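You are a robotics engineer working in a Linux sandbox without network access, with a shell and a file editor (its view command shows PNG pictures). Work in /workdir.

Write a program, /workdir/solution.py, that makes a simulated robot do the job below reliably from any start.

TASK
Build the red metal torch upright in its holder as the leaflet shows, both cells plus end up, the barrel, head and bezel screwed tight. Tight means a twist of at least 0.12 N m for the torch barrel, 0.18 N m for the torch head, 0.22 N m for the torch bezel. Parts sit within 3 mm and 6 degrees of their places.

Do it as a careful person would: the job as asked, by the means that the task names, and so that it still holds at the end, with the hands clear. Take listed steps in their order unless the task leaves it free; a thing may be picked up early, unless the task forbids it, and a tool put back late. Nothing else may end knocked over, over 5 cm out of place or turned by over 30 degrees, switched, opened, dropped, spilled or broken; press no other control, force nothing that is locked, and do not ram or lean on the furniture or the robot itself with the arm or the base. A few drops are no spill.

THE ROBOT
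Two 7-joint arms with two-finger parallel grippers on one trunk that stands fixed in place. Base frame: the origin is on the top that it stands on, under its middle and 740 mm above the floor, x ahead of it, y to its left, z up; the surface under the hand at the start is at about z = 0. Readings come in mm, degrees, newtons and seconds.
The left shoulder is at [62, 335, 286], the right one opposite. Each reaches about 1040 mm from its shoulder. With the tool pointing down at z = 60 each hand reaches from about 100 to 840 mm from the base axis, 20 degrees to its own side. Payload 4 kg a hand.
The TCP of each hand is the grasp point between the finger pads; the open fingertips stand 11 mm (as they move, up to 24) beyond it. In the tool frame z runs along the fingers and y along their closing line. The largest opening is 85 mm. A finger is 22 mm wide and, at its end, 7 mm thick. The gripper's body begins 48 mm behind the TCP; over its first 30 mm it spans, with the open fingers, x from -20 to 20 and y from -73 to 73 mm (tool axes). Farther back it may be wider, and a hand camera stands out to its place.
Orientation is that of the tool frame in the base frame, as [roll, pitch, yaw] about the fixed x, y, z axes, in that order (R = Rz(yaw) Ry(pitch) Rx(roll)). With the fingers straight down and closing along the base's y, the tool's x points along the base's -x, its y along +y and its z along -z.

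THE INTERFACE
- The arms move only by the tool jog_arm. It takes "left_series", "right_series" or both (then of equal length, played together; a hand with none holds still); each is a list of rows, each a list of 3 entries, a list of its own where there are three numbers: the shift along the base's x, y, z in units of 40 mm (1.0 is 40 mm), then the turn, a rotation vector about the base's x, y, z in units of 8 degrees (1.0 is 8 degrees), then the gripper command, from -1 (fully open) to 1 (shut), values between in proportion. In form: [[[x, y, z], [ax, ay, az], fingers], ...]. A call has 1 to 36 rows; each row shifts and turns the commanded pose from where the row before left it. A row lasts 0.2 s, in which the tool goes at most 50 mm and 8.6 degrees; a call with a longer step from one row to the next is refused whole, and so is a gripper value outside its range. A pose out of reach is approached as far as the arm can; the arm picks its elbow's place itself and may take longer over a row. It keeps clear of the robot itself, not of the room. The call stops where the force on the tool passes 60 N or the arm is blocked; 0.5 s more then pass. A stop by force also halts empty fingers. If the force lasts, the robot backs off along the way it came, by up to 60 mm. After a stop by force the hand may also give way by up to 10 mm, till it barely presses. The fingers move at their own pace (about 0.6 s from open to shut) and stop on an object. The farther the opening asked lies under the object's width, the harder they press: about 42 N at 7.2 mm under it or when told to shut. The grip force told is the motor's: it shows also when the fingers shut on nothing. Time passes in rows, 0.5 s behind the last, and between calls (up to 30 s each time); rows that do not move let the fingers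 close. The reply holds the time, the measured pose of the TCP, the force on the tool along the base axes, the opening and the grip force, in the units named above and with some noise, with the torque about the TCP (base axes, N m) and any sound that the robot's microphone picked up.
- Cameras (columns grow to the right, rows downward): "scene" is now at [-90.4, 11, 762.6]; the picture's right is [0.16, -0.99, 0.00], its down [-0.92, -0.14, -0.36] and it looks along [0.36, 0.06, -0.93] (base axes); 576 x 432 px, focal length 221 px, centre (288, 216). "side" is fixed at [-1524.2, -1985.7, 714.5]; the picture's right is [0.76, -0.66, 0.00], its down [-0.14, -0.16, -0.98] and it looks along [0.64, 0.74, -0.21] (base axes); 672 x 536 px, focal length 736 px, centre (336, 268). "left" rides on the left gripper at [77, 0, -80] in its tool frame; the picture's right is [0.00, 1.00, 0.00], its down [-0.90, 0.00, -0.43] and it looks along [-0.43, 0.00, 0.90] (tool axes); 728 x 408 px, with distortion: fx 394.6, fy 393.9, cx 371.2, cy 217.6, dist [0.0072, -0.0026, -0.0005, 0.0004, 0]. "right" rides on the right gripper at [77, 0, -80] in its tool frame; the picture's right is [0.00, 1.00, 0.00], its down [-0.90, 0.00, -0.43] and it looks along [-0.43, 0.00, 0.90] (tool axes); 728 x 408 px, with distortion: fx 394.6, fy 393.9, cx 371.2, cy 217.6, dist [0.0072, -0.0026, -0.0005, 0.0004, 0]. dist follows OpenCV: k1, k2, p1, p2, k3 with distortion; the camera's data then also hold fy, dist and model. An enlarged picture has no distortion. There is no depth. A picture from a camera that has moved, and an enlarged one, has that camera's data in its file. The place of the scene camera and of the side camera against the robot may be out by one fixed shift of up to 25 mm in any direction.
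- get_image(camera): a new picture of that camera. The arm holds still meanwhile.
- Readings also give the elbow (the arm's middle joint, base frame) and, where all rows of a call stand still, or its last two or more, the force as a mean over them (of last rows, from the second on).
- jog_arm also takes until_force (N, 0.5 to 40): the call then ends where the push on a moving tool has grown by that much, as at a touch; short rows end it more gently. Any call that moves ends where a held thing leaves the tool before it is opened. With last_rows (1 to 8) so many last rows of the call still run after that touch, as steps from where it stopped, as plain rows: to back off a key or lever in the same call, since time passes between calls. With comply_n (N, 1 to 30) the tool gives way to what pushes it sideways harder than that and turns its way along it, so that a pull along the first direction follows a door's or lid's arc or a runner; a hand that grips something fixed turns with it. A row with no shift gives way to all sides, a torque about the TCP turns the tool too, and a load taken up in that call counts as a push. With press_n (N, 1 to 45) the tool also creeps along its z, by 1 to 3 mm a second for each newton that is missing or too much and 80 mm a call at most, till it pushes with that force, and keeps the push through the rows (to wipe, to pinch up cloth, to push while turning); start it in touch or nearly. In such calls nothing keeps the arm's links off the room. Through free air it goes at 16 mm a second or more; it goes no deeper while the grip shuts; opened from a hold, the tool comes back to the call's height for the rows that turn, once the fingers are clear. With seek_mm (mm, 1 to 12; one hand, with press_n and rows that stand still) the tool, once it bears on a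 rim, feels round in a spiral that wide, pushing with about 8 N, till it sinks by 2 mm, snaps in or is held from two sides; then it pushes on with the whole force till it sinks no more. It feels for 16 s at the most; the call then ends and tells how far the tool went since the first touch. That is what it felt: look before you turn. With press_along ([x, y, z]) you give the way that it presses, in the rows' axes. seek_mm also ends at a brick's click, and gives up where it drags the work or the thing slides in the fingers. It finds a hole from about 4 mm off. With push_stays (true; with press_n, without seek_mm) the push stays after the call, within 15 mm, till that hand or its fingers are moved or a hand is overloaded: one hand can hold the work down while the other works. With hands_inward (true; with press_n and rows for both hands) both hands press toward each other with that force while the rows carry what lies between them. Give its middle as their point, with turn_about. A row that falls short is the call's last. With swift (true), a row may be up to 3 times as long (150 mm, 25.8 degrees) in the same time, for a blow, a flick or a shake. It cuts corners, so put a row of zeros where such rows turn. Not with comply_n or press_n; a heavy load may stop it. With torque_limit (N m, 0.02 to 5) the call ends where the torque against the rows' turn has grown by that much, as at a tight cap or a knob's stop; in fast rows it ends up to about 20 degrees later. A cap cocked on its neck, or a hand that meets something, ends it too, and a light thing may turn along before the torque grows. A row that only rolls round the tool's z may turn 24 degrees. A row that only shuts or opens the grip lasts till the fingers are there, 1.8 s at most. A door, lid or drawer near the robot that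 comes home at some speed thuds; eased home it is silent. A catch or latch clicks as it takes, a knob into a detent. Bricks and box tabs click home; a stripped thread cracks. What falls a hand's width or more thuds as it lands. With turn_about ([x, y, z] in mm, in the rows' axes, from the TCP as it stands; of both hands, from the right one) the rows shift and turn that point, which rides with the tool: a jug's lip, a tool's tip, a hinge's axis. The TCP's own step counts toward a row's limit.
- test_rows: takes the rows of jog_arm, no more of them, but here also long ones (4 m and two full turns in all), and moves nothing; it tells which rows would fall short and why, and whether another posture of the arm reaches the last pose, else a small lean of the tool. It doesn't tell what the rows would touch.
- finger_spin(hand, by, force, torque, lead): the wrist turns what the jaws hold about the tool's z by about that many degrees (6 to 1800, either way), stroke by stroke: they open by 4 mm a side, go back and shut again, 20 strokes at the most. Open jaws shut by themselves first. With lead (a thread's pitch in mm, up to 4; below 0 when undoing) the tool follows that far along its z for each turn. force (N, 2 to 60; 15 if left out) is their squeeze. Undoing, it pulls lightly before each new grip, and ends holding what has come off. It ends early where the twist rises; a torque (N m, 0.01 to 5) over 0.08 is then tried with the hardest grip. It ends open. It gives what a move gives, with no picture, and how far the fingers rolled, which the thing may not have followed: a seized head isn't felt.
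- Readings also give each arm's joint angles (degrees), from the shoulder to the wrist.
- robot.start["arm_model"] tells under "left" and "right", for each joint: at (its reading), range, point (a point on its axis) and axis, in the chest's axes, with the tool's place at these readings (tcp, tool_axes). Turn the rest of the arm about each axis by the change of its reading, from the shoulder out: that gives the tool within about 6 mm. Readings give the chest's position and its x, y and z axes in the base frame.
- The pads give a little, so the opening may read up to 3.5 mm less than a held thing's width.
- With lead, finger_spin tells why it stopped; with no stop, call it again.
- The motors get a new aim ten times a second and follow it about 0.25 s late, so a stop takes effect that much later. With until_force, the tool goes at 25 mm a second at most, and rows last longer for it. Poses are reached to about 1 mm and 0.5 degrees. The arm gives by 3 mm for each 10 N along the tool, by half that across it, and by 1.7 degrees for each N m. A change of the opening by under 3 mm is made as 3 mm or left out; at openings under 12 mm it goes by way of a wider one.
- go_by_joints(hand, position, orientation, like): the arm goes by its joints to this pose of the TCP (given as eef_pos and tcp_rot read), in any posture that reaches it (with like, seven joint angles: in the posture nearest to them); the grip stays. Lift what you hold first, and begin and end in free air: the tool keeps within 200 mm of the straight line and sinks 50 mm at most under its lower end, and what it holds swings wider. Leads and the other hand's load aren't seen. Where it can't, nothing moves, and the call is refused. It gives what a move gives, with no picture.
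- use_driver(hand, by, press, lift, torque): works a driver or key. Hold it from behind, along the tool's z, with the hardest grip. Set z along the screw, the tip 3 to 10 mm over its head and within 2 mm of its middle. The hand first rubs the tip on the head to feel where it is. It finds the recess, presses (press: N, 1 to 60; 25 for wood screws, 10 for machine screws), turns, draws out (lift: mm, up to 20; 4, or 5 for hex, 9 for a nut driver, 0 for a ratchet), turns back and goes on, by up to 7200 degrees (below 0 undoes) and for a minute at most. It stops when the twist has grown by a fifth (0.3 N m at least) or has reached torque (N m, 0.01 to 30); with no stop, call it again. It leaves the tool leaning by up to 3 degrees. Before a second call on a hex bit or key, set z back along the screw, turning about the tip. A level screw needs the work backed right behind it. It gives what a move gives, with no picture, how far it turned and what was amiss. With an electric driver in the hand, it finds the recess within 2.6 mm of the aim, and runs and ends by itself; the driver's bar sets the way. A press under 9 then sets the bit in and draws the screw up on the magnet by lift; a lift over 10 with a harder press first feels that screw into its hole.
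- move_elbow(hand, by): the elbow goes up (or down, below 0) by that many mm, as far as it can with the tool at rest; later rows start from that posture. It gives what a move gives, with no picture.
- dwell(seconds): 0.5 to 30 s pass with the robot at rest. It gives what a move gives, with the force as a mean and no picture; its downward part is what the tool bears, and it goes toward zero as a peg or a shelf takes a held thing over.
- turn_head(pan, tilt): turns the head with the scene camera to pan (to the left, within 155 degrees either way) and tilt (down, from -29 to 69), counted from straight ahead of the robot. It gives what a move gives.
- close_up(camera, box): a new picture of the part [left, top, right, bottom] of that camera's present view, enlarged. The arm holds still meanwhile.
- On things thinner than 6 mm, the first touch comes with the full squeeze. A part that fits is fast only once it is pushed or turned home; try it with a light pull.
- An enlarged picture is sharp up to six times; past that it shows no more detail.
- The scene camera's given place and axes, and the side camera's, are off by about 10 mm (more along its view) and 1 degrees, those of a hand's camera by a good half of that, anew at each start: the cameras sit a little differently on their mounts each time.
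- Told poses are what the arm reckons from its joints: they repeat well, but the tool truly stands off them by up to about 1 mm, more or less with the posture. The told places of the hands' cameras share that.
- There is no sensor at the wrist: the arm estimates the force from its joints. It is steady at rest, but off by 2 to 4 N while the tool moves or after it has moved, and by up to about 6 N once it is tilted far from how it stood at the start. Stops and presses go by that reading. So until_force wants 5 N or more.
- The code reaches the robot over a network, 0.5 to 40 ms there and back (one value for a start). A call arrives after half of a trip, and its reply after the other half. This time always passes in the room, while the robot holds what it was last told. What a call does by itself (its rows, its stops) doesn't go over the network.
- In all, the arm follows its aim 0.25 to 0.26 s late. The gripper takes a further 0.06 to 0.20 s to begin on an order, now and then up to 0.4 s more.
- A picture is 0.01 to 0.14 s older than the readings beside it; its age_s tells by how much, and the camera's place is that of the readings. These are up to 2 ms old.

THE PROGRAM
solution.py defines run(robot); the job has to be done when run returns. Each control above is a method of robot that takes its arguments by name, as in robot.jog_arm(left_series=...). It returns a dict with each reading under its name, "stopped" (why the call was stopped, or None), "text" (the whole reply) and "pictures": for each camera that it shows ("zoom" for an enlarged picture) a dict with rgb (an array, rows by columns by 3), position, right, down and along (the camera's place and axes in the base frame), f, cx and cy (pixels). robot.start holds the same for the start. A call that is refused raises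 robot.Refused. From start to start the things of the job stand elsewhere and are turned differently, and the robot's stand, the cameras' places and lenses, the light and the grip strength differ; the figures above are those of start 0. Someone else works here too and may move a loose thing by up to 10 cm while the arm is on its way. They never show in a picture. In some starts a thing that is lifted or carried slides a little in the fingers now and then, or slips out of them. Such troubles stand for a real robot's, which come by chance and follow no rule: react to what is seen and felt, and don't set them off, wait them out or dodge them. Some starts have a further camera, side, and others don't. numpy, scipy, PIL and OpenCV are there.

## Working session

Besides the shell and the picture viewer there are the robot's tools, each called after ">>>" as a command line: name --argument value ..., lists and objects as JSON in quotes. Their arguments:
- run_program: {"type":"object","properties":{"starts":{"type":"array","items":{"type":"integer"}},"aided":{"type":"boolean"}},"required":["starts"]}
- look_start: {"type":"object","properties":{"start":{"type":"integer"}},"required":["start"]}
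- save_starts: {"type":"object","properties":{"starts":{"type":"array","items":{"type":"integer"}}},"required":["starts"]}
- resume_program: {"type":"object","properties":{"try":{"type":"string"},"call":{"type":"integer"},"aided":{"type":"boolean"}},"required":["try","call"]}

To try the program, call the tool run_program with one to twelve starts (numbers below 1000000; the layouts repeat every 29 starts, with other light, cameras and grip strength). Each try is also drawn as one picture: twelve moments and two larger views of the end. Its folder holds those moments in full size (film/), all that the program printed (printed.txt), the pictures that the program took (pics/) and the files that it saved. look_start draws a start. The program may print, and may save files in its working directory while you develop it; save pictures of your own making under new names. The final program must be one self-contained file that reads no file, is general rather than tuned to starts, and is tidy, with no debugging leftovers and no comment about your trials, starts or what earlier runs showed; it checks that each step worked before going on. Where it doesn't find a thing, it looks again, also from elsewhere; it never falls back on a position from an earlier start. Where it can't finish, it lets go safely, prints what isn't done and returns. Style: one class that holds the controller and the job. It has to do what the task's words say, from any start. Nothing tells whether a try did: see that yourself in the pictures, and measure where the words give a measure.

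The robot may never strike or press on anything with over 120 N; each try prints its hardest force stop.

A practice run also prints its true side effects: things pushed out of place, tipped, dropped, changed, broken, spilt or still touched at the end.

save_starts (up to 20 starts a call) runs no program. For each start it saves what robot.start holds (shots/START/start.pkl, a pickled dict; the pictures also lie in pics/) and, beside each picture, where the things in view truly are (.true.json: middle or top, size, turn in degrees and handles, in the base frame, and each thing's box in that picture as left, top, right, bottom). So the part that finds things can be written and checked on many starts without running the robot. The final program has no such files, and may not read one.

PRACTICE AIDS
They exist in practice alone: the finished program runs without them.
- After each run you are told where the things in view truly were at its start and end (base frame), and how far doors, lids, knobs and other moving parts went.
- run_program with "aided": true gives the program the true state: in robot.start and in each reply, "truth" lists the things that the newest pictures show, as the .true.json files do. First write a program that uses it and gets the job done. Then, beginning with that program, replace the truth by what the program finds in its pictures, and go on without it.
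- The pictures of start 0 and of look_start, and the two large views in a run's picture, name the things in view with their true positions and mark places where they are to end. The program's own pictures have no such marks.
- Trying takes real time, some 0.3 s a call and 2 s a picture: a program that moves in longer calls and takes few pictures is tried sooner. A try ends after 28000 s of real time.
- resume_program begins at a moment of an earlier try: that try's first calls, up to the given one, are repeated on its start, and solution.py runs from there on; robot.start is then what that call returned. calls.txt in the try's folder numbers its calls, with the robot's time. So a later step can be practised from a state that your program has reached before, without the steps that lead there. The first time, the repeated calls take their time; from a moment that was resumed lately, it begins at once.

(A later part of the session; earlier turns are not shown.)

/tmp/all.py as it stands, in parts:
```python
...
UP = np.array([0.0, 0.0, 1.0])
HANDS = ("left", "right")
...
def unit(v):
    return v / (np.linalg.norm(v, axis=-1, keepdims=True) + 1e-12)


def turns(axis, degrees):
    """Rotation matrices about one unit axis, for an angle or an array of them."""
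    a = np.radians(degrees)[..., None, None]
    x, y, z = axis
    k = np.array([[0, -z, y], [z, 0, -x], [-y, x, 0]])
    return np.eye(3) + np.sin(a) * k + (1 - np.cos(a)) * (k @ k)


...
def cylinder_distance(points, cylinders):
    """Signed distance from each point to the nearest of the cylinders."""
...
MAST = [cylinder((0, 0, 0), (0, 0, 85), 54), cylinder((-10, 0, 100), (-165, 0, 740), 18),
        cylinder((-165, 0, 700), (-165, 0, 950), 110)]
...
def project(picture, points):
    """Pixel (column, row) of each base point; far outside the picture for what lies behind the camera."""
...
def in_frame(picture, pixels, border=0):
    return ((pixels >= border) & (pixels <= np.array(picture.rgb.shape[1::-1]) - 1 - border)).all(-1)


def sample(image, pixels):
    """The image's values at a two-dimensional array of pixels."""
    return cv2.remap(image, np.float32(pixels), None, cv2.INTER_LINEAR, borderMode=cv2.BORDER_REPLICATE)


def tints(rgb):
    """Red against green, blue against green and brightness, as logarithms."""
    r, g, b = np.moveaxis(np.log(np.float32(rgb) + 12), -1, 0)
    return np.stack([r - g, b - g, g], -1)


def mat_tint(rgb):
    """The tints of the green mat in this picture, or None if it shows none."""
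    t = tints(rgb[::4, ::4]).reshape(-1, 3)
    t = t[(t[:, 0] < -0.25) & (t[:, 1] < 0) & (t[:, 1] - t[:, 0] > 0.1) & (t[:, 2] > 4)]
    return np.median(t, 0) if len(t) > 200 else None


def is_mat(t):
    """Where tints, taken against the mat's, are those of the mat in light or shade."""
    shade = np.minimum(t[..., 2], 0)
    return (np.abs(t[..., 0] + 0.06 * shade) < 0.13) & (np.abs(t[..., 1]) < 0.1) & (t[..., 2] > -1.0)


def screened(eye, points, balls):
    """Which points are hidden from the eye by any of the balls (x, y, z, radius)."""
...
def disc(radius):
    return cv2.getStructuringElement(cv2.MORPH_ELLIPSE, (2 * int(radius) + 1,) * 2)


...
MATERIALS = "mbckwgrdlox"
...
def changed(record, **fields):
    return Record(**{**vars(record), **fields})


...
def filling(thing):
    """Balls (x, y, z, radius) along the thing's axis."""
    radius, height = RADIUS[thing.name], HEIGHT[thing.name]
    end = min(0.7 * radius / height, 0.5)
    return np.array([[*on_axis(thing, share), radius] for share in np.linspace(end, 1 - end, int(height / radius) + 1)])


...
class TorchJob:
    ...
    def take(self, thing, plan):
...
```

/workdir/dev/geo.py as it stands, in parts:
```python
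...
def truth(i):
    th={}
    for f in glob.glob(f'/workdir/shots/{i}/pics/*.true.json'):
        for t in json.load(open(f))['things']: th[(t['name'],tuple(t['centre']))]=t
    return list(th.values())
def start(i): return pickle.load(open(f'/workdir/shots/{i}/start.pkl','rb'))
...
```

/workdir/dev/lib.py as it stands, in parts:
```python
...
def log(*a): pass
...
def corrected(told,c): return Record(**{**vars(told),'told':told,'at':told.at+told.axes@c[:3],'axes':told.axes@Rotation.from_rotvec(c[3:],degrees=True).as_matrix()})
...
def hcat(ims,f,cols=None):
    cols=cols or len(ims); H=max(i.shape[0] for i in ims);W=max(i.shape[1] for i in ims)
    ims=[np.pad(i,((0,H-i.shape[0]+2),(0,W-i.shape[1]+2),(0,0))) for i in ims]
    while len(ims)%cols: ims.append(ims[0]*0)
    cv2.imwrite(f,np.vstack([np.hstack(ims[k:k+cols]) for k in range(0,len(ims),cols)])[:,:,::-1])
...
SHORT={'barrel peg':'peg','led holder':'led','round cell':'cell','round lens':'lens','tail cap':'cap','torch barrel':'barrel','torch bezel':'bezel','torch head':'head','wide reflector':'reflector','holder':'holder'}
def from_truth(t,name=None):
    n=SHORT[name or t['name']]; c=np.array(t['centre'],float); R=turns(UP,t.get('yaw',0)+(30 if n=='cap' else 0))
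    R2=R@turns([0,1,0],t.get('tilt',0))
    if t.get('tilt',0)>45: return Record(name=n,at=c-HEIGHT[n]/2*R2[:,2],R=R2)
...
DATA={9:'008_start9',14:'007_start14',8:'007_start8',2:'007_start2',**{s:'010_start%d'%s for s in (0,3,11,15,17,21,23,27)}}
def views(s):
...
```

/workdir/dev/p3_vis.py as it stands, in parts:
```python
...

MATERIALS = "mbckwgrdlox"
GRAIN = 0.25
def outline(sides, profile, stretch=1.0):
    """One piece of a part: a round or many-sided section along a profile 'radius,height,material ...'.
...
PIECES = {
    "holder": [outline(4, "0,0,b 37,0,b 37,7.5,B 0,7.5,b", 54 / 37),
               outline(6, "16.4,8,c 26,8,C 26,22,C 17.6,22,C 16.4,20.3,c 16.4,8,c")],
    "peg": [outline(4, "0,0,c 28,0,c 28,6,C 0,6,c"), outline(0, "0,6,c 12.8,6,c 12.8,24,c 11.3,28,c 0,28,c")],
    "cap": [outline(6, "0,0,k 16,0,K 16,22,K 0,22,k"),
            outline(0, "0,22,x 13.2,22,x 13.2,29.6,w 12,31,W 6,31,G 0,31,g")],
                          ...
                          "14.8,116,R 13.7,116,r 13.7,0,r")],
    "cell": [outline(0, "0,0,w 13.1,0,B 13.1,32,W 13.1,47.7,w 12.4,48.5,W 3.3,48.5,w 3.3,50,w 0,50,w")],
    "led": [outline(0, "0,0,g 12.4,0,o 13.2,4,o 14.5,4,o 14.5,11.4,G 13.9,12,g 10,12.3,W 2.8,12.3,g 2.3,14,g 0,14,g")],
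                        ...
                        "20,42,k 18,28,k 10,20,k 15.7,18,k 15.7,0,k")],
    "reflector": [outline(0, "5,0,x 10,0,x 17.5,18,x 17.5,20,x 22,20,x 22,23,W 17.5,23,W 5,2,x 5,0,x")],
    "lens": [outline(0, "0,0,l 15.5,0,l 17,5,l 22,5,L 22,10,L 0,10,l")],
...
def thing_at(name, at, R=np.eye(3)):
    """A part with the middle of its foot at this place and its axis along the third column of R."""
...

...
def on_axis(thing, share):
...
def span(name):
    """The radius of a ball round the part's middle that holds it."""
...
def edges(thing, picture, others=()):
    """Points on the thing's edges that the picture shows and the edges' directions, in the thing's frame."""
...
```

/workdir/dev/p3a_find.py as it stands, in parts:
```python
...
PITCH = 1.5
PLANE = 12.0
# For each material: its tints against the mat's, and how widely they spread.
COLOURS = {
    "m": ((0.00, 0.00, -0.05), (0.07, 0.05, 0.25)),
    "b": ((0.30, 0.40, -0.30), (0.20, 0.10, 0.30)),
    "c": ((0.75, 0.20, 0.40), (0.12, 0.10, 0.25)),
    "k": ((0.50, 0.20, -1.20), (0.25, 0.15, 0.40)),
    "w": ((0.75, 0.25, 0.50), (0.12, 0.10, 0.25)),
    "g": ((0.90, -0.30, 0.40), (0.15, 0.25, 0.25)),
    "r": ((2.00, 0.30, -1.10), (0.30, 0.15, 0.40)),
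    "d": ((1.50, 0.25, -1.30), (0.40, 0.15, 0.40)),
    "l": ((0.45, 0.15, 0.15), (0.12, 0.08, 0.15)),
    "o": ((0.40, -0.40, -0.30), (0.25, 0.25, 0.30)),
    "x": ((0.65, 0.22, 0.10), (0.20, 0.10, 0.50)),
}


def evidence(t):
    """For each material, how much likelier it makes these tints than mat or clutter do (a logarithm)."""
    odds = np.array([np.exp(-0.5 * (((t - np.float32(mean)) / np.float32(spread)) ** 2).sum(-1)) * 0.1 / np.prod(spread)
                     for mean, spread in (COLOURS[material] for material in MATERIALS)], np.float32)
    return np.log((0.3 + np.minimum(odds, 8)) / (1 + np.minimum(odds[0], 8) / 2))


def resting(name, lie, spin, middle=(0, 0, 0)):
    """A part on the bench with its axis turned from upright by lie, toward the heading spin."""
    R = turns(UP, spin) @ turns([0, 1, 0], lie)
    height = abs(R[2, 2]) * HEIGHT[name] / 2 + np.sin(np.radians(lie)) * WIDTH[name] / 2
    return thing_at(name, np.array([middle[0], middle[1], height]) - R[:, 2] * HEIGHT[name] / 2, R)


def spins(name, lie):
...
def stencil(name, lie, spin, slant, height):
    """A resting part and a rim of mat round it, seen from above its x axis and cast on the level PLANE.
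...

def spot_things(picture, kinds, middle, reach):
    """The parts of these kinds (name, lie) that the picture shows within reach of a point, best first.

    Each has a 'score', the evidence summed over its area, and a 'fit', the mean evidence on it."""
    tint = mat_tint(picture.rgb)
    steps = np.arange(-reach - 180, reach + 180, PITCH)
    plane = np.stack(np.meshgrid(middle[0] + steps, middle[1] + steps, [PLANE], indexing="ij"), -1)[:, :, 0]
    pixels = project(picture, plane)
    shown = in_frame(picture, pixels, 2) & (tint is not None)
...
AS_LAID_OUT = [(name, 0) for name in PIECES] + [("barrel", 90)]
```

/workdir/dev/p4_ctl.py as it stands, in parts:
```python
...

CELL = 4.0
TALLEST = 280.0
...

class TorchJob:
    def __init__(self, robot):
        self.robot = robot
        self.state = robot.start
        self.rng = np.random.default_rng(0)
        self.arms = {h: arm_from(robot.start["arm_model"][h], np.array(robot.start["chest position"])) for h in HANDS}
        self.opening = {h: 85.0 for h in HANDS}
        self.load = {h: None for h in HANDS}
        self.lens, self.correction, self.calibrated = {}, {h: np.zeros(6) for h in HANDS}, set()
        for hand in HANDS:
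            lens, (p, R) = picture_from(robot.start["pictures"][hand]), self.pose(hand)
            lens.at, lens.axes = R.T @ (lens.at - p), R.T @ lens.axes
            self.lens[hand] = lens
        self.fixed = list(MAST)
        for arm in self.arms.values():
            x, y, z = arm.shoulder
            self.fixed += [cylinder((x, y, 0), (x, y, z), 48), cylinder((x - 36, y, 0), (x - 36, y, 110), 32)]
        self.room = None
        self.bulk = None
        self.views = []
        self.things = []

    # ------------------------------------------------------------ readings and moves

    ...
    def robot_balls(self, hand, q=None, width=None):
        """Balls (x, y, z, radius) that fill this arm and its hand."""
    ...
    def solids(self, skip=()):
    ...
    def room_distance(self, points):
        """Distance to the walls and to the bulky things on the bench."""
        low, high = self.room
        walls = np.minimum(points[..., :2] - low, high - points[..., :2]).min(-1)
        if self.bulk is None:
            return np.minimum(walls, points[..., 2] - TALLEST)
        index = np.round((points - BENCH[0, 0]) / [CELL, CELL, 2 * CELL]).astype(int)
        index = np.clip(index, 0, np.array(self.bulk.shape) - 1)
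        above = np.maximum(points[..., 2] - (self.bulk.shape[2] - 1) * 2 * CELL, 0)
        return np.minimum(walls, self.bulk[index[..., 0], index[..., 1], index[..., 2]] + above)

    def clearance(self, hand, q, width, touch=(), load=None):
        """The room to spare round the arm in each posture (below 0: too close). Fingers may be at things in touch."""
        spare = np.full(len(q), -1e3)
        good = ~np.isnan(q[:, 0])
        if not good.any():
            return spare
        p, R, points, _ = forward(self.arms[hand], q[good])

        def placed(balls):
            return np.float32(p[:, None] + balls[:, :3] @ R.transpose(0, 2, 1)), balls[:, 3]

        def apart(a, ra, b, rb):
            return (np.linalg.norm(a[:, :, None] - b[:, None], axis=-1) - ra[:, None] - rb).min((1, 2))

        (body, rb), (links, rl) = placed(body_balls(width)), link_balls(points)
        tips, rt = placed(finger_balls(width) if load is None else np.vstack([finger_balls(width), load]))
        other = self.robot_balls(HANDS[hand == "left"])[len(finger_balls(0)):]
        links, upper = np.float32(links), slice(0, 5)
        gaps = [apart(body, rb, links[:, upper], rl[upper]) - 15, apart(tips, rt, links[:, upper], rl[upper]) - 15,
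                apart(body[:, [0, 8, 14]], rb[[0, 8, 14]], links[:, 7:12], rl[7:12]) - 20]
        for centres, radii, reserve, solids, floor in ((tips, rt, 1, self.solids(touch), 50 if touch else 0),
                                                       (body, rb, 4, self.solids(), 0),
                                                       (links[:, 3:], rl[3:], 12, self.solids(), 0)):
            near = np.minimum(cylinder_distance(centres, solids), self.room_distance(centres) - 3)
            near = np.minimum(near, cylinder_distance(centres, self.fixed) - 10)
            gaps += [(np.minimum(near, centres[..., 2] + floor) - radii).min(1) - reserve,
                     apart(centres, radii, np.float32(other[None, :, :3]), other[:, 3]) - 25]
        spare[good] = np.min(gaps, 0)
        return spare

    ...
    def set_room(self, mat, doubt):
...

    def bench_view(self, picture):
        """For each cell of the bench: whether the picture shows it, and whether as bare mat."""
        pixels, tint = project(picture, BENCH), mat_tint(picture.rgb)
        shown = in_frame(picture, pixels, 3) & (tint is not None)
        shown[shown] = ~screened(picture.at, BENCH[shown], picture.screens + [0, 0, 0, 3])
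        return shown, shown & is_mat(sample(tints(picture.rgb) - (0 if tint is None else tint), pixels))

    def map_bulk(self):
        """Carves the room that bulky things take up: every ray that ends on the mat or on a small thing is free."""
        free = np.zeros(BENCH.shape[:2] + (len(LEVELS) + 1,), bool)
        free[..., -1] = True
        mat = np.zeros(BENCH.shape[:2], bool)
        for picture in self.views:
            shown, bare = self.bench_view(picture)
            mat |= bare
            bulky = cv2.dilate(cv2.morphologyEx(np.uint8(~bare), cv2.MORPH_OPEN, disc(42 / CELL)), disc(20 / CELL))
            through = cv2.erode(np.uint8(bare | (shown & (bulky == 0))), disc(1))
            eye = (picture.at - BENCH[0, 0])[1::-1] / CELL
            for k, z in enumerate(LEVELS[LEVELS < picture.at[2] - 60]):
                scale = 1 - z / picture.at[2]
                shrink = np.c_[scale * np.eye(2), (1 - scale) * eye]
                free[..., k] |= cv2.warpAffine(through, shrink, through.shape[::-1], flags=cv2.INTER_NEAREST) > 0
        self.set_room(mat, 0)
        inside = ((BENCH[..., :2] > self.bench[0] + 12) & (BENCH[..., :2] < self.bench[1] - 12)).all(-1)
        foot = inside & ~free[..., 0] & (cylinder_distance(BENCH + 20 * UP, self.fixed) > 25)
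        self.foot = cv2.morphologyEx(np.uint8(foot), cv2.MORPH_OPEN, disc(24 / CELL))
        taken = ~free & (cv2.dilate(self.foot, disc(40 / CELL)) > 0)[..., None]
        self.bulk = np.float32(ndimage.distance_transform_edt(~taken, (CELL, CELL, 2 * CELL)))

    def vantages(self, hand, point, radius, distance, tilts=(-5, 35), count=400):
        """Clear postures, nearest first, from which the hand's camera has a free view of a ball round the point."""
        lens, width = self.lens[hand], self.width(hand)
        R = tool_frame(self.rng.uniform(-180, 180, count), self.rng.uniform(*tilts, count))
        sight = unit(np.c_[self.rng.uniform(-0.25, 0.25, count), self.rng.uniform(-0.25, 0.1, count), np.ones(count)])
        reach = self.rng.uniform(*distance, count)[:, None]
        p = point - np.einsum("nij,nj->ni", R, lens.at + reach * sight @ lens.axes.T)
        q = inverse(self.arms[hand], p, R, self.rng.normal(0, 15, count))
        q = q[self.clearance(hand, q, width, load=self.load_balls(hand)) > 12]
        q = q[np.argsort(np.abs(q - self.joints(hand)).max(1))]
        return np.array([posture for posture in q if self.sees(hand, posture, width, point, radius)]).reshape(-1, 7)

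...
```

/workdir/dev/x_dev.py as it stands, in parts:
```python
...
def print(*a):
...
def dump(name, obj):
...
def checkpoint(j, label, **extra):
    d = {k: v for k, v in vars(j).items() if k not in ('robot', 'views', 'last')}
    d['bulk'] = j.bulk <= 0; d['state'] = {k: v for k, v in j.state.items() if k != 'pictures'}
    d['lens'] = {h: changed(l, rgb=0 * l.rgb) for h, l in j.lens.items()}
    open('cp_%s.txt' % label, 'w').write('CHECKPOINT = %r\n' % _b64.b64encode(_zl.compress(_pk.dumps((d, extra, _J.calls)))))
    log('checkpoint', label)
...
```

View /tmp/a.png

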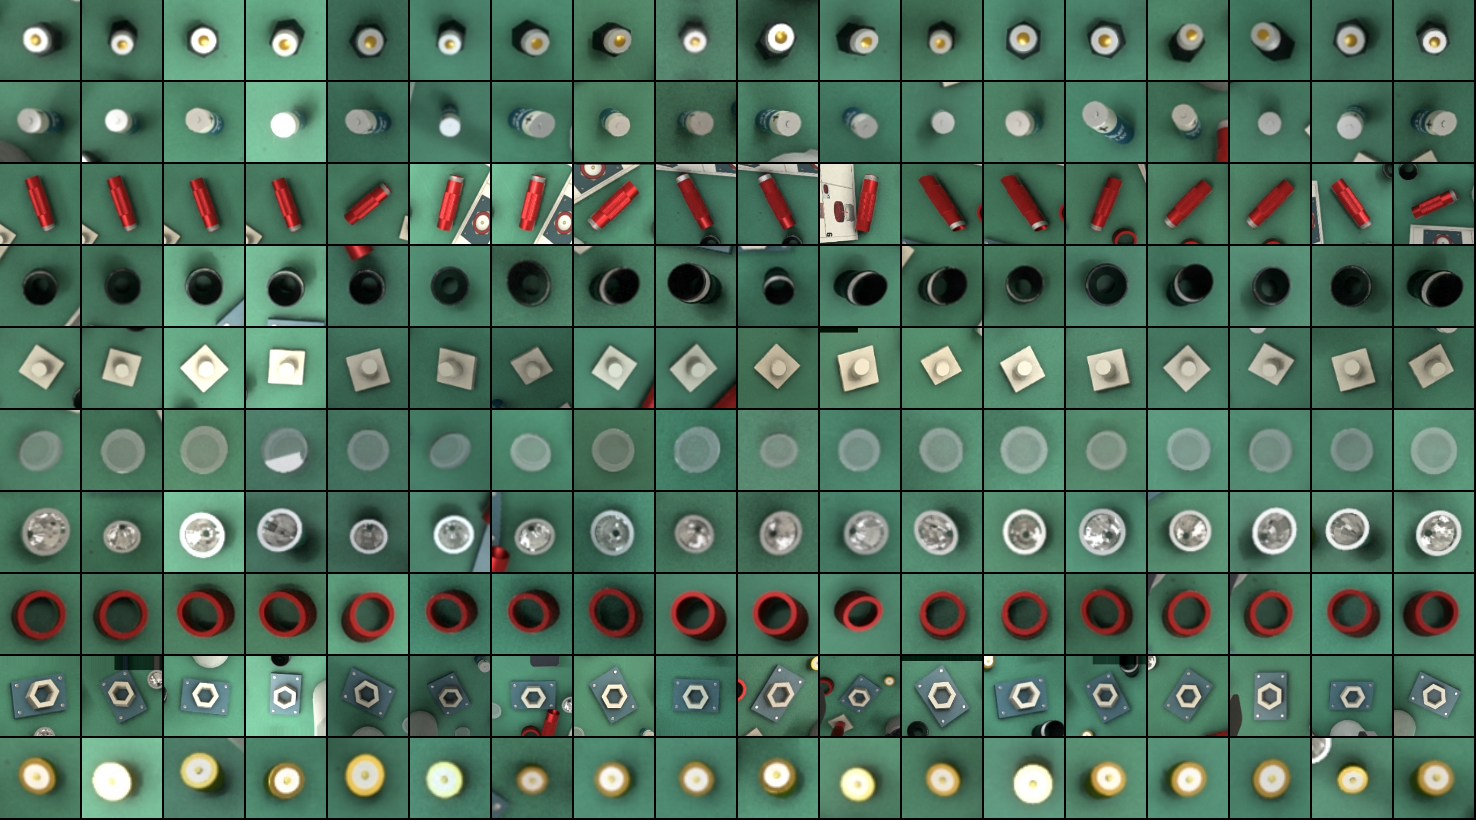

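```bash
cd /workdir; python3 - <<'E'
import re
s=open('dev/p3a_find.py').read()
a=s.index('COLOURS = {'); b=s.index('}\n',a)+2
s=s[:a]+'''COLOURS = {
    "m": ((0.02, 0.01, -0.15), (0.06, 0.04, 0.30)),  # mat
    "b": ((0.23, 0.24, -0.20), (0.09, 0.05, 0.25)),  # blue
    "n": ((0.00, 0.18, -0.45), (0.25, 0.08, 0.35)),  # navy
    "c": ((0.49, 0.10, 0.35), (0.05, 0.04, 0.28)),  # cream
    "k": ((0.20, 0.09, -1.40), (0.20, 0.09, 0.45)),  # black
    "w": ((0.46, 0.16, 0.35), (0.05, 0.04, 0.25)),  # white
    "g": ((0.58, -0.30, 0.20), (0.12, 0.28, 0.30)),  # gold
    "r": ((1.60, 0.16, -1.05), (0.40, 0.08, 0.38)),  # red
    "d": ((1.10, 0.04, -1.35), (0.42, 0.09, 0.35)),  # dark red
    "l": ((0.32, 0.13, 0.10), (0.04, 0.03, 0.10)),  # clear
    "o": ((0.40, -0.45, -0.35), (0.25, 0.35, 0.40)),  # gold that mirrors the mat
    "x": ((0.44, 0.15, 0.05), (0.07, 0.04, 0.40)),  # silver
}
'''+s[b:]
s=s.replace("* 0.1 / np.prod(spread)","* 0.15 / np.prod(spread)")
open('dev/p3a_find.py','w').write(s)
s=open('dev/p3_vis.py').read()
s=s.replace('"mbckwgrdlox"','"mbnckwgrdlox"').replace("13.1,0,B 13.1,32,W","13.1,0,N 13.1,32,W")
s=s.replace("5,0,x 10,0,x 17.5,18,x 17.5,20,x 22,20,x 22,23,W 17.5,23,W 5,2,x 5,0,x","4,0,x 10,0,x 17.5,18,x 18.5,20,x 22,20,x 22,23,W 17.5,23,X 4,2,x 4,0,x")
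s=s.replace('outline(4, "0,0,c 28,0,c 28,6,C 0,6,c"), outline(0, "0,6,c 12.8,6,c','outline(4, "0,0,c 28,0,c 28,7.5,C 0,7.5,c"), outline(0, "0,7.5,c 12.8,7.5,c')
open('dev/p3_vis.py','w').write(s)
E
cat >> dev/lib.py <<'E'
HOLDER={9:(175,-20),14:(175,-320),8:(175,380),2:(175,-20),0:(175,-20),3:(175,-20),11:(175,-20),15:(175,30),17:(175,580),21:(125,20),23:(175,-320),27:(175,280)}
def true_things(s):
    return [from_truth(t) for t in geo.truth(s) if t['name'] in SHORT]+[thing_at('holder',(*HOLDER[s],0))]
def show(p,found):
    im=p.rgb.copy()
    for t in found:
        P,_=edges(t,p); uv=project(p,P@t.R.T+t.at)
        for u in uv[::3]: cv2.circle(im,tuple(int(a) for a in u),0,(255,0,255),-1)
        u=project(p,on_axis(t,1)); cv2.putText(im,'%s %.1f %d'%(t.name,t.fit,t.score/100),(int(u[0])+10,int(u[1])-16),0,.4,(255,255,0))
    return im
E
cat > /tmp/d.py <<'E'
exec(open('dev/lib.py').read())
good={};bad={};crops=[];miss={}; t0=time.time(); n=0; R={}
def crop(p,t,txt):
    u=project(p,on_axis(t,.5)); k=max(45,span(t.name)*1.2)
    im=cv2.warpAffine(p.rgb,np.c_[np.eye(2)*50/k,50-u*50/k],(100,100)); cv2.putText(im,txt,(1,10),0,.35,(255,255,0)); return im
for s in DATA:
    T=true_things(s)
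    for i,p in enumerate(views(s)):
        f=spot_things(p,AS_LAID_OUT,p.at*[1,1,0],p.at[2]); n+=1; R[s,i]=f; hit=set()
        for t in f:
            d=[(np.linalg.norm((on_axis(t,.5)-on_axis(u,.5))[:2]),k) for k,u in enumerate(T) if u.name==t.name and (u.R[:,2]@t.R[:,2]>.9)]
            ok=d and min(d)[0]<20
            (good if ok else bad).setdefault(t.name,[]).append(t.fit)
            if ok: hit.add(min(d)[1])
            else: crops.append((t.fit,crop(p,t,'%d %s %.1f'%(s,t.name,t.fit))))
        for k,u in enumerate(T):
            c=on_axis(u,.5)
            if k not in hit and in_frame(p,project(p,c),25) and not screened(p.at,c[None],p.screens+[0,0,0,10])[0] and unit(p.at-c)[2]>.74:
                miss.setdefault(u.name,[]).append(crop(p,u,'%d MISS %s'%(s,u.name)))
print((time.time()-t0)/n)
for k in PIECES: print(k,len(good.get(k,[])),np.percentile(good.get(k,[0]),[0,10,50]),'bad',len(bad.get(k,[])),np.sort(bad.get(k,[]))[::-1][:6],'miss',len(miss.get(k,[])))
pickle.dump(R,open('/tmp/R.pkl','wb'))
crops.sort(key=lambda c:-c[0])
hcat([c[1] for c in crops[:48]]+[m for l in miss.values() for m in l[:10]],'/tmp/a.png',16)
E
python3 /tmp/d.py
```

```text
0.5254899894489962
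holder 57 [1.45 1.63 1.8 ] bad 0 [] miss 0
peg 42 [0.64 1.19 1.92] bad 306 [2.1  2.09 2.08 2.05 2.03 2.02] miss 1
cap 48 [1.27 1.35 1.49] bad 44 [1.15 1.08 1.04 1.03 0.89 0.89] miss 0
barrel 19 [1.19 1.34 1.47] bad 35 [1.77 1.76 1.69 1.68 1.68 1.68] miss 21
cell 83 [1.27 1.53 1.72] bad 231 [1.82 1.68 1.57 1.54 1.54 1.51] miss 0
led 45 [0.67 1.2  1.45] bad 56 [1.25 1.24 1.19 1.11 1.09 1.06] miss 4
head 48 [0.76 0.81 1.19] bad 5 [1.47 1.28 0.67 0.64 0.53] miss 0
reflector 51 [1.37 1.77 2.  ] bad 175 [2.07 2.01 1.97 1.95 1.91 1.91] miss 0
lens 47 [1.79 1.9  2.  ] bad 16 [1.6  1.44 1.43 1.39 1.37 1.19] miss 3
bezel 45 [0.56 1.23 1.41] bad 0 [] miss 2
```

View /tmp/a.png

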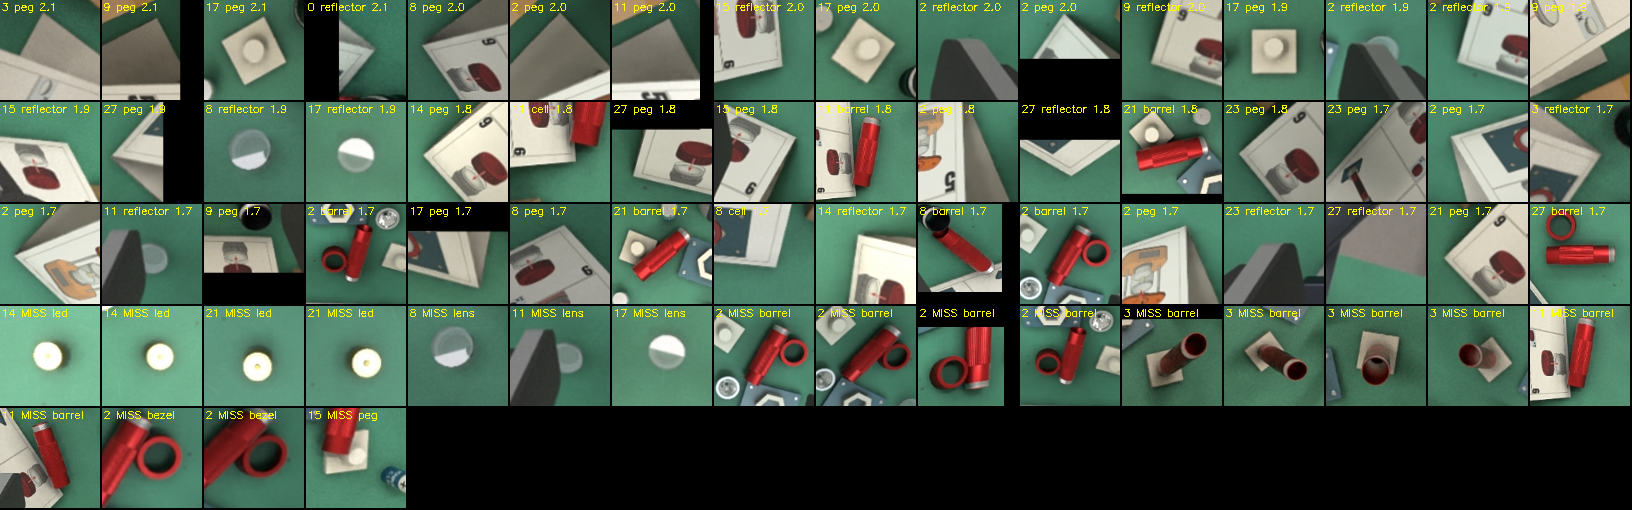

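```bash
cd /workdir; python3 - <<'E'
s=open('dev/p3a_find.py').read()
a=s.index('def evidence(t):'); b=s.index('def resting')
s=s[:a]+'''def evidence(rgb, tint):
    """For each material, how much likelier it makes these colours than mat or clutter do (a logarithm)."""
    t, odds = tints(rgb) - tint, {}
    for material, (mean, spread) in COLOURS.items():
        off = ((t - np.float32(mean)) / np.float32(spread)) ** 2
        odds[material] = np.minimum(np.exp(-0.5 * off.sum(-1)) * 0.15 / np.prod(spread), 8)
    # Gold and the lens may shine.
    odds["g"] = np.maximum(odds["g"], 8 * (rgb[..., :2].min(-1) > 240))
    odds["l"] = np.maximum(odds["l"], odds["x"] / 4)
    return np.log((0.3 + np.array([odds[material] for material in MATERIALS])) / (1 + odds["m"] / 2))


'''+s[b:]
a=s.index('def spot_things'); 
s=s[:a]+'''def spot_things(picture, kinds):
    """The resting parts of these kinds (name, lie) that the picture shows.

    Each has a 'fit', the mean evidence on it, lessened where its rim is not mat."""
    tint, reach = mat_tint(picture.rgb), picture.at[2]
    if tint is None:
        return []
    steps = np.arange(-reach - 120, reach + 120, PITCH)
    plane = np.stack(np.meshgrid(picture.at[0] + steps, picture.at[1] + steps, [PLANE], indexing="ij"), -1)[:, :, 0]
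    pixels = project(picture, plane)
    shown = in_frame(picture, pixels, 2)
    coarse = shown[::3, ::3].copy()
    coarse[coarse] = ~screened(picture.at, plane[::3, ::3][coarse], picture.screens + [0, 0, 0, 2])
    shown &= np.kron(coarse, np.ones((3, 3), bool))[:len(steps), :len(steps)]
    rgb = sample(cv2.GaussianBlur(picture.rgb, (0, 0), 0.3 * picture.focal[0] / reach + 0.1), pixels)[shown]
    odds, mat = np.zeros((len(MATERIALS),) + shown.shape, np.float32), np.zeros(shown.shape, np.float32)
    odds[:, shown], mat[shown] = evidence(rgb, tint), is_mat(tints(rgb) - tint)
    away = plane[..., :2] - picture.at[:2]
    seeds = (cv2.blur(shown - mat, (35, 35)) > 0.12) & (cv2.blur(mat, (75, 75)) > 0.08) & shown
    seeds = 2 * np.argwhere((seeds & (np.linalg.norm(away, axis=2) < reach))[::2, ::2])
    tiles = (seeds // int(reach / 8 / PITCH)) @ [1000, 1]
    height, found = int(1.3 ** round(np.log(reach) / np.log(1.3))), []
    for tile in np.unique(tiles):
        cells = seeds[tiles == tile] @ [len(steps), 1]
        x, y = -away.reshape(-1, 2)[cells].mean(0)
        azimuth, slant = np.degrees(np.arctan2(y, x)), np.degrees(np.arctan2(np.hypot(x, y), reach))
        turn = turns(UP, azimuth)[:2, :2].T
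        for name, lie in kinds:
            tried = []
            for spin in spins(name, lie):
                places, materials, area = stencil(name, lie, spin, 5 * round(slant / 5), height)
                offsets = np.round(places @ turn).astype(int) @ [len(steps), 1]
                weights, index = np.where(materials, 1, 0.4), offsets + materials * shown.size
                few = cells[np.argsort(-odds.take(cells[:, None] + index[:50], mode="clip") @ weights[:50])[:10]]
                scores = odds.take(few[:, None] + index, mode="clip") @ weights * area
                tried.append((scores.max(), spin, few[scores.argmax()], offsets, materials))
            score, spin, cell, offsets, materials = max(tried, key=lambda entry: entry[0])
            body, rim, materials = cell + offsets[materials > 0], cell + offsets[materials == 0], materials[materials > 0]
            seen = shown.take(body, mode="clip").mean()
            fit = odds.take(body + materials * shown.size, mode="clip").mean() / max(seen, 0.8)
            if fit > 0.4 and seen > 0.6 and mat.take(rim, mode="clip").mean() > 0.25:
                thing = resting(name, lie, spin + azimuth, plane.reshape(-1, 3)[cell])
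                found.append((score, changed(thing, fit=fit), body, rim, np.unique(materials)))
    claimed, kept = np.zeros(shown.shape, bool), []
    for _, thing, body, rim, materials in sorted(found, key=lambda entry: -entry[0]):
        if claimed.take(body, mode="clip").mean() < 0.4:
            own = np.zeros(shown.shape, np.uint8)
            own.put(body, 1, mode="clip")
            claimed |= (cv2.morphologyEx(own, cv2.MORPH_CLOSE, disc(4)) > 0) & (odds[materials].max(0) > 0)
            kept.append((thing, rim))
    clear = np.maximum(mat, 0.6 * (claimed | ~shown))
    return [changed(thing, fit=thing.fit * clear.take(rim, mode="clip").mean() ** 2) for thing, rim in kept]


def shows(picture, thing):
    """Whether the thing's place is in the picture, unscreened and seen steeply enough to be spotted."""
    middle = on_axis(thing, 0.5)
    return bool(in_frame(picture, project(picture, middle), 20) and unit(picture.at - middle)[2] > 0.73
                and not screened(picture.at, middle[None], picture.screens + [0, 0, 0, 3])[0])


def apart(a, b):
    return np.linalg.norm((on_axis(a, 0.5) - on_axis(b, 0.5))[:2])


def gather(pictures, kinds):
    """The parts that the pictures agree on, surest first; 'fit' is the mean over the pictures that show their place."""
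    groups = []
    for thing in sorted((t for picture in pictures for t in spot_things(picture, kinds)), key=lambda t: -t.fit):
        group = next((g for g in groups if g[0].name == thing.name and apart(g[0], thing) < 22
                      and g[0].R[:, 2] @ thing.R[:, 2] > 0.9), None)
        groups.append([thing]) if group is None else group.append(thing)
    things = []
    for group in groups:
        fits, chances = [t.fit for t in group], sum(shows(picture, group[0]) for picture in pictures)
        shift = np.average([on_axis(t, 0.5) for t in group], 0, fits) - on_axis(group[0], 0.5)
        things.append(changed(group[0], at=group[0].at + shift, fit=sum(fits) / (max(chances, len(fits)) + 0.5)))
    return sorted(things, key=lambda t: -t.fit)


AS_LAID_OUT = [(name, 0) for name in PIECES] + [("barrel", 90)]


# ---------------------------------------------------------------- the bench

CELL = 4.0
TALLEST = 280.0
BENCH = np.stack(np.meshgrid(np.arange(-360, 720, CELL), np.arange(-1000, 1000, CELL), [0.0], indexing="ij"), -1)[:, :, 0]
LEVELS = np.arange(0, TALLEST, 2 * CELL)
LEAFLET = Record(half=210.0, deep=193.0, slope=np.radians(54))


def bench_view(picture):
    """For each cell of the bench: whether the picture shows it, whether as bare mat and whether as paper."""
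    pixels, tint = project(picture, BENCH), mat_tint(picture.rgb)
    shown = in_frame(picture, pixels, 3) & (tint is not None)
    shown[shown] = ~screened(picture.at, BENCH[shown], picture.screens + [0, 0, 0, 3])
    t = sample(tints(picture.rgb) - (0 if tint is None else tint), pixels)
    return shown, shown & is_mat(t), shown & (np.abs(t[..., :2] - (0.47, 0.12)).max(-1) < 0.1) & (t[..., 2] > -0.1)


def find_leaflets(bare, paper):
    """The leaflets' lower edges, from the share of pictures that show each cell as mat and as paper.

    Each is given as its middle and axes: toward its back, along the edge, up."""
    side, found = np.float32(paper - bare), []
    offsets = np.stack(np.meshgrid(*[np.arange(-62, 63) * CELL] * 2, [0.0], indexing="ij"), -1)[:, :, 0]
    best, heading = np.full(side.shape, -1.0), np.zeros(side.shape)
    for yaw in range(360):
        back, along, _ = np.moveaxis(offsets @ turns(UP, yaw), -1, 0)
        within = np.abs(along) < LEAFLET.half
        edge = np.clip(back / CELL, -1, 1) * (np.abs(back) < 14) * within
        ends = np.where(within, 1, -1) * (np.abs(np.abs(along) - LEAFLET.half) < 24) * (np.abs(back - 10) < 10)
        kernel = 0.7 * edge / np.abs(edge).sum() + 0.3 * ends / np.abs(ends).sum()
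        score = cv2.filter2D(side, -1, np.float32(kernel), borderType=cv2.BORDER_CONSTANT)
        heading[score > best], best = yaw, np.maximum(best, score)
    while best.max() > 0.55:
        cell = np.unravel_index(best.argmax(), best.shape)
        found.append(Record(at=BENCH[cell], R=turns(UP, heading[cell]), fit=best.max()))
        best[np.linalg.norm(BENCH - BENCH[cell], axis=-1) < 1.8 * LEAFLET.half] = 0
    return found


def leaflet_distance(points, leaflet):
    """Signed distance to the wedge under a leaflet, or a little less."""
    back, along, up = np.moveaxis((points - leaflet.at) @ leaflet.R, -1, 0)
    face = up * np.cos(LEAFLET.slope) - back * np.sin(LEAFLET.slope)
    sides = np.stack([face, np.abs(along) - LEAFLET.half, back - LEAFLET.deep])
    return np.maximum(np.hypot(*np.maximum(sides[:2], 0)) + np.minimum(sides.max(0), 0), sides[2])
'''
open('dev/p3a_find.py','w').write(s)
s=open('dev/p4_ctl.py').read()
a=s.index('CELL = 4.0'); b=s.index('class TorchJob')
s=s[:a]+s[b:]
a=s.index('    def bench_view'); b=s.index('    def vantages')
s=s[:a]+'''    def take_stock(self):
        """Finds the leaflets, the parts and whatever else stands on the bench in the survey's pictures."""
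        pictures = [self.corrected(picture) for picture in self.views]
        shown, bare, paper = np.array([bench_view(picture) for picture in pictures]).swapaxes(0, 1)
        self.set_room(bare.any(0), 0)
        count = np.maximum(shown.sum(0), 1)
        self.leaflets = find_leaflets(bare.sum(0) / count, paper.sum(0) / count)
        self.things = []
        for thing in self.plausible(gather(pictures, AS_LAID_OUT)):
            if len(self.named(thing.name)) < 1 + (thing.name == "cell") and not self.taken(thing):
                self.things.append(thing)
        self.map_bulk(pictures, shown, bare)

    def named(self, name):
        return [thing for thing in self.things if thing.name == name]

    def plausible(self, things):
        return [thing for thing in things if thing.fit > 0.25 and cylinder_distance(on_axis(thing, 0.5), self.fixed) > 0
                and all(leaflet_distance(thing.at * [1, 1, 0], leaflet) > 0 for leaflet in self.leaflets)]

    def taken(self, thing):
        """Whether a known thing is already where this one seems to be. The barrel may be on the peg."""
        return any(apart(thing, other) < 22 and {thing.name, other.name} != {"barrel", "peg"} for other in self.things)

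    def map_bulk(self, pictures, shown, bare):
        """Carves the room that other things take up: every ray that ends on the mat or on a known part is free."""
        free = np.zeros(BENCH.shape[:2] + (len(LEVELS) + 1,), bool)
        free[..., -1] = True
        known = np.vstack([filling(thing) for thing in self.things] + [[0, 0, -100, 0]]) + [0, 0, 0, 9]
        for picture, seen, through in zip(pictures, shown, bare.copy()):
            through[seen] |= screened(picture.at, BENCH[seen], known)
            through = cv2.morphologyEx(np.uint8(through), cv2.MORPH_CLOSE, disc(1))
            eye = (picture.at - BENCH[0, 0])[1::-1] / CELL
            for k, z in enumerate(LEVELS[LEVELS < picture.at[2] - 60]):
                scale = 1 - z / picture.at[2]
                shrink = np.c_[scale * np.eye(2), (1 - scale) * eye]
                free[..., k] |= cv2.warpAffine(through, shrink, through.shape[::-1], flags=cv2.INTER_NEAREST) > 0
        inside = ((BENCH[..., :2] > self.bench[0] + 12) & (BENCH[..., :2] < self.bench[1] - 12)).all(-1)
        foot = inside & ~free[..., 0] & (cylinder_distance(BENCH + 20 * UP, self.fixed) > 25)
        mapped = np.zeros_like(foot)
        for leaflet in self.leaflets:
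            back, along, _ = np.moveaxis((BENCH - leaflet.at) @ leaflet.R, -1, 0)
            mapped |= (back > -60) & (np.abs(along) < LEAFLET.half + np.where(back < 40, 50, 8))
        tall = cv2.dilate(cv2.morphologyEx(np.uint8(foot & ~mapped), cv2.MORPH_OPEN, disc(28 / CELL)), disc(40 / CELL))
        low = cv2.dilate(cv2.morphologyEx(np.uint8(foot & shown.any(0)), cv2.MORPH_OPEN, disc(12 / CELL)), disc(2))
        height = np.where(mapped, 0, np.maximum(tall * TALLEST, low * 60.0))
        taken = ~free & (np.r_[LEVELS, TALLEST] < height[..., None])
        self.bulk = np.float32(ndimage.distance_transform_edt(~taken, (CELL, CELL, 2 * CELL))) - CELL

'''+s[b:]
s=s.replace('''        return np.minimum(walls, self.bulk[index[..., 0], index[..., 1], index[..., 2]] + above)
''','''        bulk = self.bulk[index[..., 0], index[..., 1], index[..., 2]] + above
        return np.min([walls, bulk] + [leaflet_distance(points, leaflet) + 3 for leaflet in self.leaflets], 0)
''').replace("        self.things = []\n\n    # ---","        self.leaflets = []\n        self.things = []\n\n    # ---")
s=s.replace("def apart(a, ra, b, rb)","def gap(a, ra, b, rb)").replace("apart(body","gap(body").replace("apart(tips","gap(tips").replace("apart(centres","gap(centres")
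open('dev/p4_ctl.py','w').write(s)
s=open('dev/x_dev.py').read()
s=s.replace("(CELL, CELL, 2 * CELL)))\n","(CELL, CELL, 2 * CELL))) - CELL\n").replace("j.bulk <= 0","j.bulk <= -CELL")
open('dev/x_dev.py','w').write(s)
E
cat >> dev/lib.py <<'E'
def job(s):
    j=TorchJob(Record(start=geo.start(s))); j.stood=np.vstack([j.robot_balls(h) for h in HANDS]+[[*MAST[2][:3],70]]); j.views=views(s); return j
def plan_view(j,T=()):
    H=((j.bulk<=-CELL)*(np.arange(j.bulk.shape[2])+1)).max(2)*8
    im=cv2.applyColorMap(np.uint8(H*.9),cv2.COLORMAP_JET)[:,:,::-1].copy(); im[H==0]=(30,90,60)
    for l in j.leaflets: im[leaflet_distance(BENCH+UP,l)<0]=200
    im[cylinder_distance(BENCH+UP*5,j.fixed)<0]=0
    im[cylinder_distance(BENCH+UP*6,j.solids())<0]=(255,255,0)
    px=lambda p:(int((p[1]+1000)/4),int((p[0]+360)/4))
    cv2.rectangle(im,px(j.room[0]),px(j.room[1]),(255,0,255)); return im[::-1,::-1].copy()
E
cat > /tmp/d2.py <<'E'
exec(open('dev/lib.py').read())
ims=[]; J={}
g0=gather
def gather(*a):
    global G; G=g0(*a); return G
for s in DATA:
    j=job(s); t0=time.time(); j.take_stock(); T=true_things(s); o=[]
    for t in j.things:
        d=min([apart(t,u) for u in T if u.name==t.name]+[99]); o.append('%s%s %.1f'%('**' if d>14 else '',t.name[:4],t.fit))
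    rest=[t for t in j.plausible(G) if not any(t is u for u in j.things)]
    print(s,'%.0fs'%(time.time()-t0),len(j.things),' '.join(o),'| rest',' '.join('%s %.1f'%(t.name[:4],t.fit) for t in rest[:3]))
    L=[t for t in geo.truth(s) if t['name']=='leaflet']
    print('    ',[(l.at[:2].tolist(),round(float(np.degrees(np.arctan2(l.R[1,0],l.R[0,0])))),round(float(l.fit),2)) for l in j.leaflets],[((np.array(t['centre'])-96.5*turns(UP,t['yaw']+90)[:,0])[:2].round().tolist(),t['yaw']+90) for t in L])
    im=plan_view(j); cv2.putText(im,str(s),(5,15),0,.5,(255,255,255)); ims.append(im)
    J[s]={k:v for k,v in vars(j).items() if k in('things','leaflets','room','bench')}; J[s]['bulk']=np.float16(j.bulk)
pickle.dump(J,open('/tmp/J.pkl','wb'))
hcat(ims,'/tmp/a.png',3)
E
python3 /tmp/d2.py
```

```text
9 13s 11 cap 1.1 lens 1.1 cell 1.0 refl 1.0 cell 1.0 head 1.0 peg 0.8 hold 0.6 led 0.6 beze 0.4 barr 0.4 | rest peg 0.5 peg 0.4 cell 0.3
     [([400.0, -728.0], 0, 0.83), ([396.0, -40.0], -2, 0.8), ([-68.0, -576.0], 180, 0.74), ([-68.0, 152.0], -179, 0.62)] [([396.0, -40.0], -2.0)]
14 8s 11 lens 1.3 cap 1.1 cell 1.0 cell 1.0 refl 0.9 peg 0.8 head 0.7 led 0.5 hold 0.5 beze 0.5 barr 0.3 | rest peg 0.4 peg 0.3 refl 0.3
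     [([-36.0, -308.0], 179, 0.82), ([416.0, -532.0], 0, 0.7), ([416.0, -152.0], 0, 0.64)] []
8 8s 10 cap 1.1 cell 1.0 cell 1.0 peg 1.0 lens 0.9 refl 0.9 hold 0.7 head 0.7 led 0.4 barr 0.3 | rest refl 0.3 cell 0.3
     [([400.0, -328.0], 0, 0.74), ([108.0, -684.0], -90, 0.68), ([-68.0, -224.0], 180, 0.65), ([388.0, 344.0], 12, 0.61), ([248.0, 844.0], 90, 0.61)] [([386.0, 340.0], 10.0)]
2 6s 10 lens 1.1 cap 1.0 cell 1.0 cell 0.9 head 0.9 peg 0.8 led 0.6 refl 0.6 hold 0.6 beze 0.3 | rest 
     [([412.0, -28.0], -3, 0.8), ([404.0, -736.0], 0, 0.73), ([-68.0, -580.0], 180, 0.72), ([-68.0, 156.0], -178, 0.55)] [([408.0, -30.0], -2.0)]
0 6s 11 lens 1.3 cell 1.3 cap 1.1 refl 1.1 peg 1.0 hold 0.9 led 0.5 head 0.5 cell 0.5 beze 0.3 barr 0.3 | rest 
     [([388.0, -732.0], -1, 0.81), ([-76.0, -792.0], 180, 0.75), ([372.0, -24.0], 3, 0.69), ([-64.0, -364.0], 178, 0.65)] [([375.0, -30.0], 2.0)]
3 6s 9 refl 1.2 lens 1.0 cell 1.0 cap 1.0 hold 1.0 cell 0.9 led 0.6 head 0.6 beze 0.3 | rest refl 0.4 cell 0.3
     [([388.0, -720.0], 0, 0.82), ([368.0, -12.0], 0, 0.81), ([-56.0, -464.0], 180, 0.67)] [([370.0, -14.0], 0.0)]
11 7s 11 cap 1.2 refl 1.2 cell 1.1 peg 1.1 cell 1.0 hold 1.0 lens 1.0 led 0.7 head 0.6 beze 0.4 barr 0.3 | rest refl 0.3
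     [([392.0, -724.0], 0, 0.87), ([-56.0, -412.0], 180, 0.75), ([408.0, -40.0], -3, 0.65)] [([410.0, -36.0], -3.0)]
15 6s 10 lens 1.3 cap 1.2 cell 1.1 refl 1.1 cell 1.0 hold 0.7 head 0.7 led 0.7 peg 0.6 beze 0.4 | rest refl 0.3 cell 0.3
     [([396.0, -664.0], 0, 0.94), ([396.0, 12.0], -3, 0.73), ([-56.0, -580.0], 180, 0.72), ([-64.0, 120.0], 180, 0.56), ([264.0, 488.0], 92, 0.55)] [([398.0, 7.0], -2.0)]
17 7s 11 cap 1.1 cell 1.1 lens 1.1 cell 1.0 **peg 1.0 refl 1.0 head 0.9 hold 0.9 barr 0.5 beze 0.5 led 0.5 | rest cell 0.3 refl 0.3
     [([400.0, -120.0], 0, 0.9), ([416.0, 556.0], 0, 0.83), ([-68.0, -240.0], 180, 0.74), ([-52.0, 776.0], 180, 0.73), ([228.0, -480.0], -90, 0.66), ([-60.0, 228.0], 180, 0.57)] [([398.0, -120.0], 0.0)]
21 6s 10 cap 1.2 cell 1.1 cell 1.0 refl 1.0 lens 0.9 hold 0.7 head 0.6 peg 0.6 beze 0.5 led 0.4 | rest lens 0.4 refl 0.4 peg 0.3
     [([-112.0, 716.0], 180, 0.85), ([368.0, 788.0], 0, 0.77), ([-104.0, 24.0], 178, 0.63)] []
23 7s 11 lens 1.2 cap 1.1 cell 1.1 refl 1.1 cell 1.0 peg 1.0 hold 0.8 head 0.8 led 0.6 beze 0.5 barr 0.4 | rest peg 0.4 peg 0.4
     [([-44.0, -332.0], 176, 0.81), ([-48.0, 368.0], -179, 0.65), ([412.0, -576.0], 0, 0.62), ([92.0, 728.0], 88, 0.58), ([96.0, -792.0], -90, 0.56), ([412.0, 128.0], 0, 0.56)] []
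27 7s 11 cell 1.2 cap 1.1 lens 1.1 peg 1.0 refl 1.0 hold 0.8 cell 0.7 head 0.7 led 0.6 beze 0.4 barr 0.3 | rest refl 0.3 refl 0.3
     [([400.0, -424.0], 0, 0.93), ([420.0, 268.0], 0, 0.76), ([-64.0, -244.0], 180, 0.72), ([172.0, -780.0], -90, 0.65), ([268.0, 744.0], 92, 0.64), ([-64.0, 536.0], 180, 0.62)] [([418.0, 266.0], 0.0)]
```

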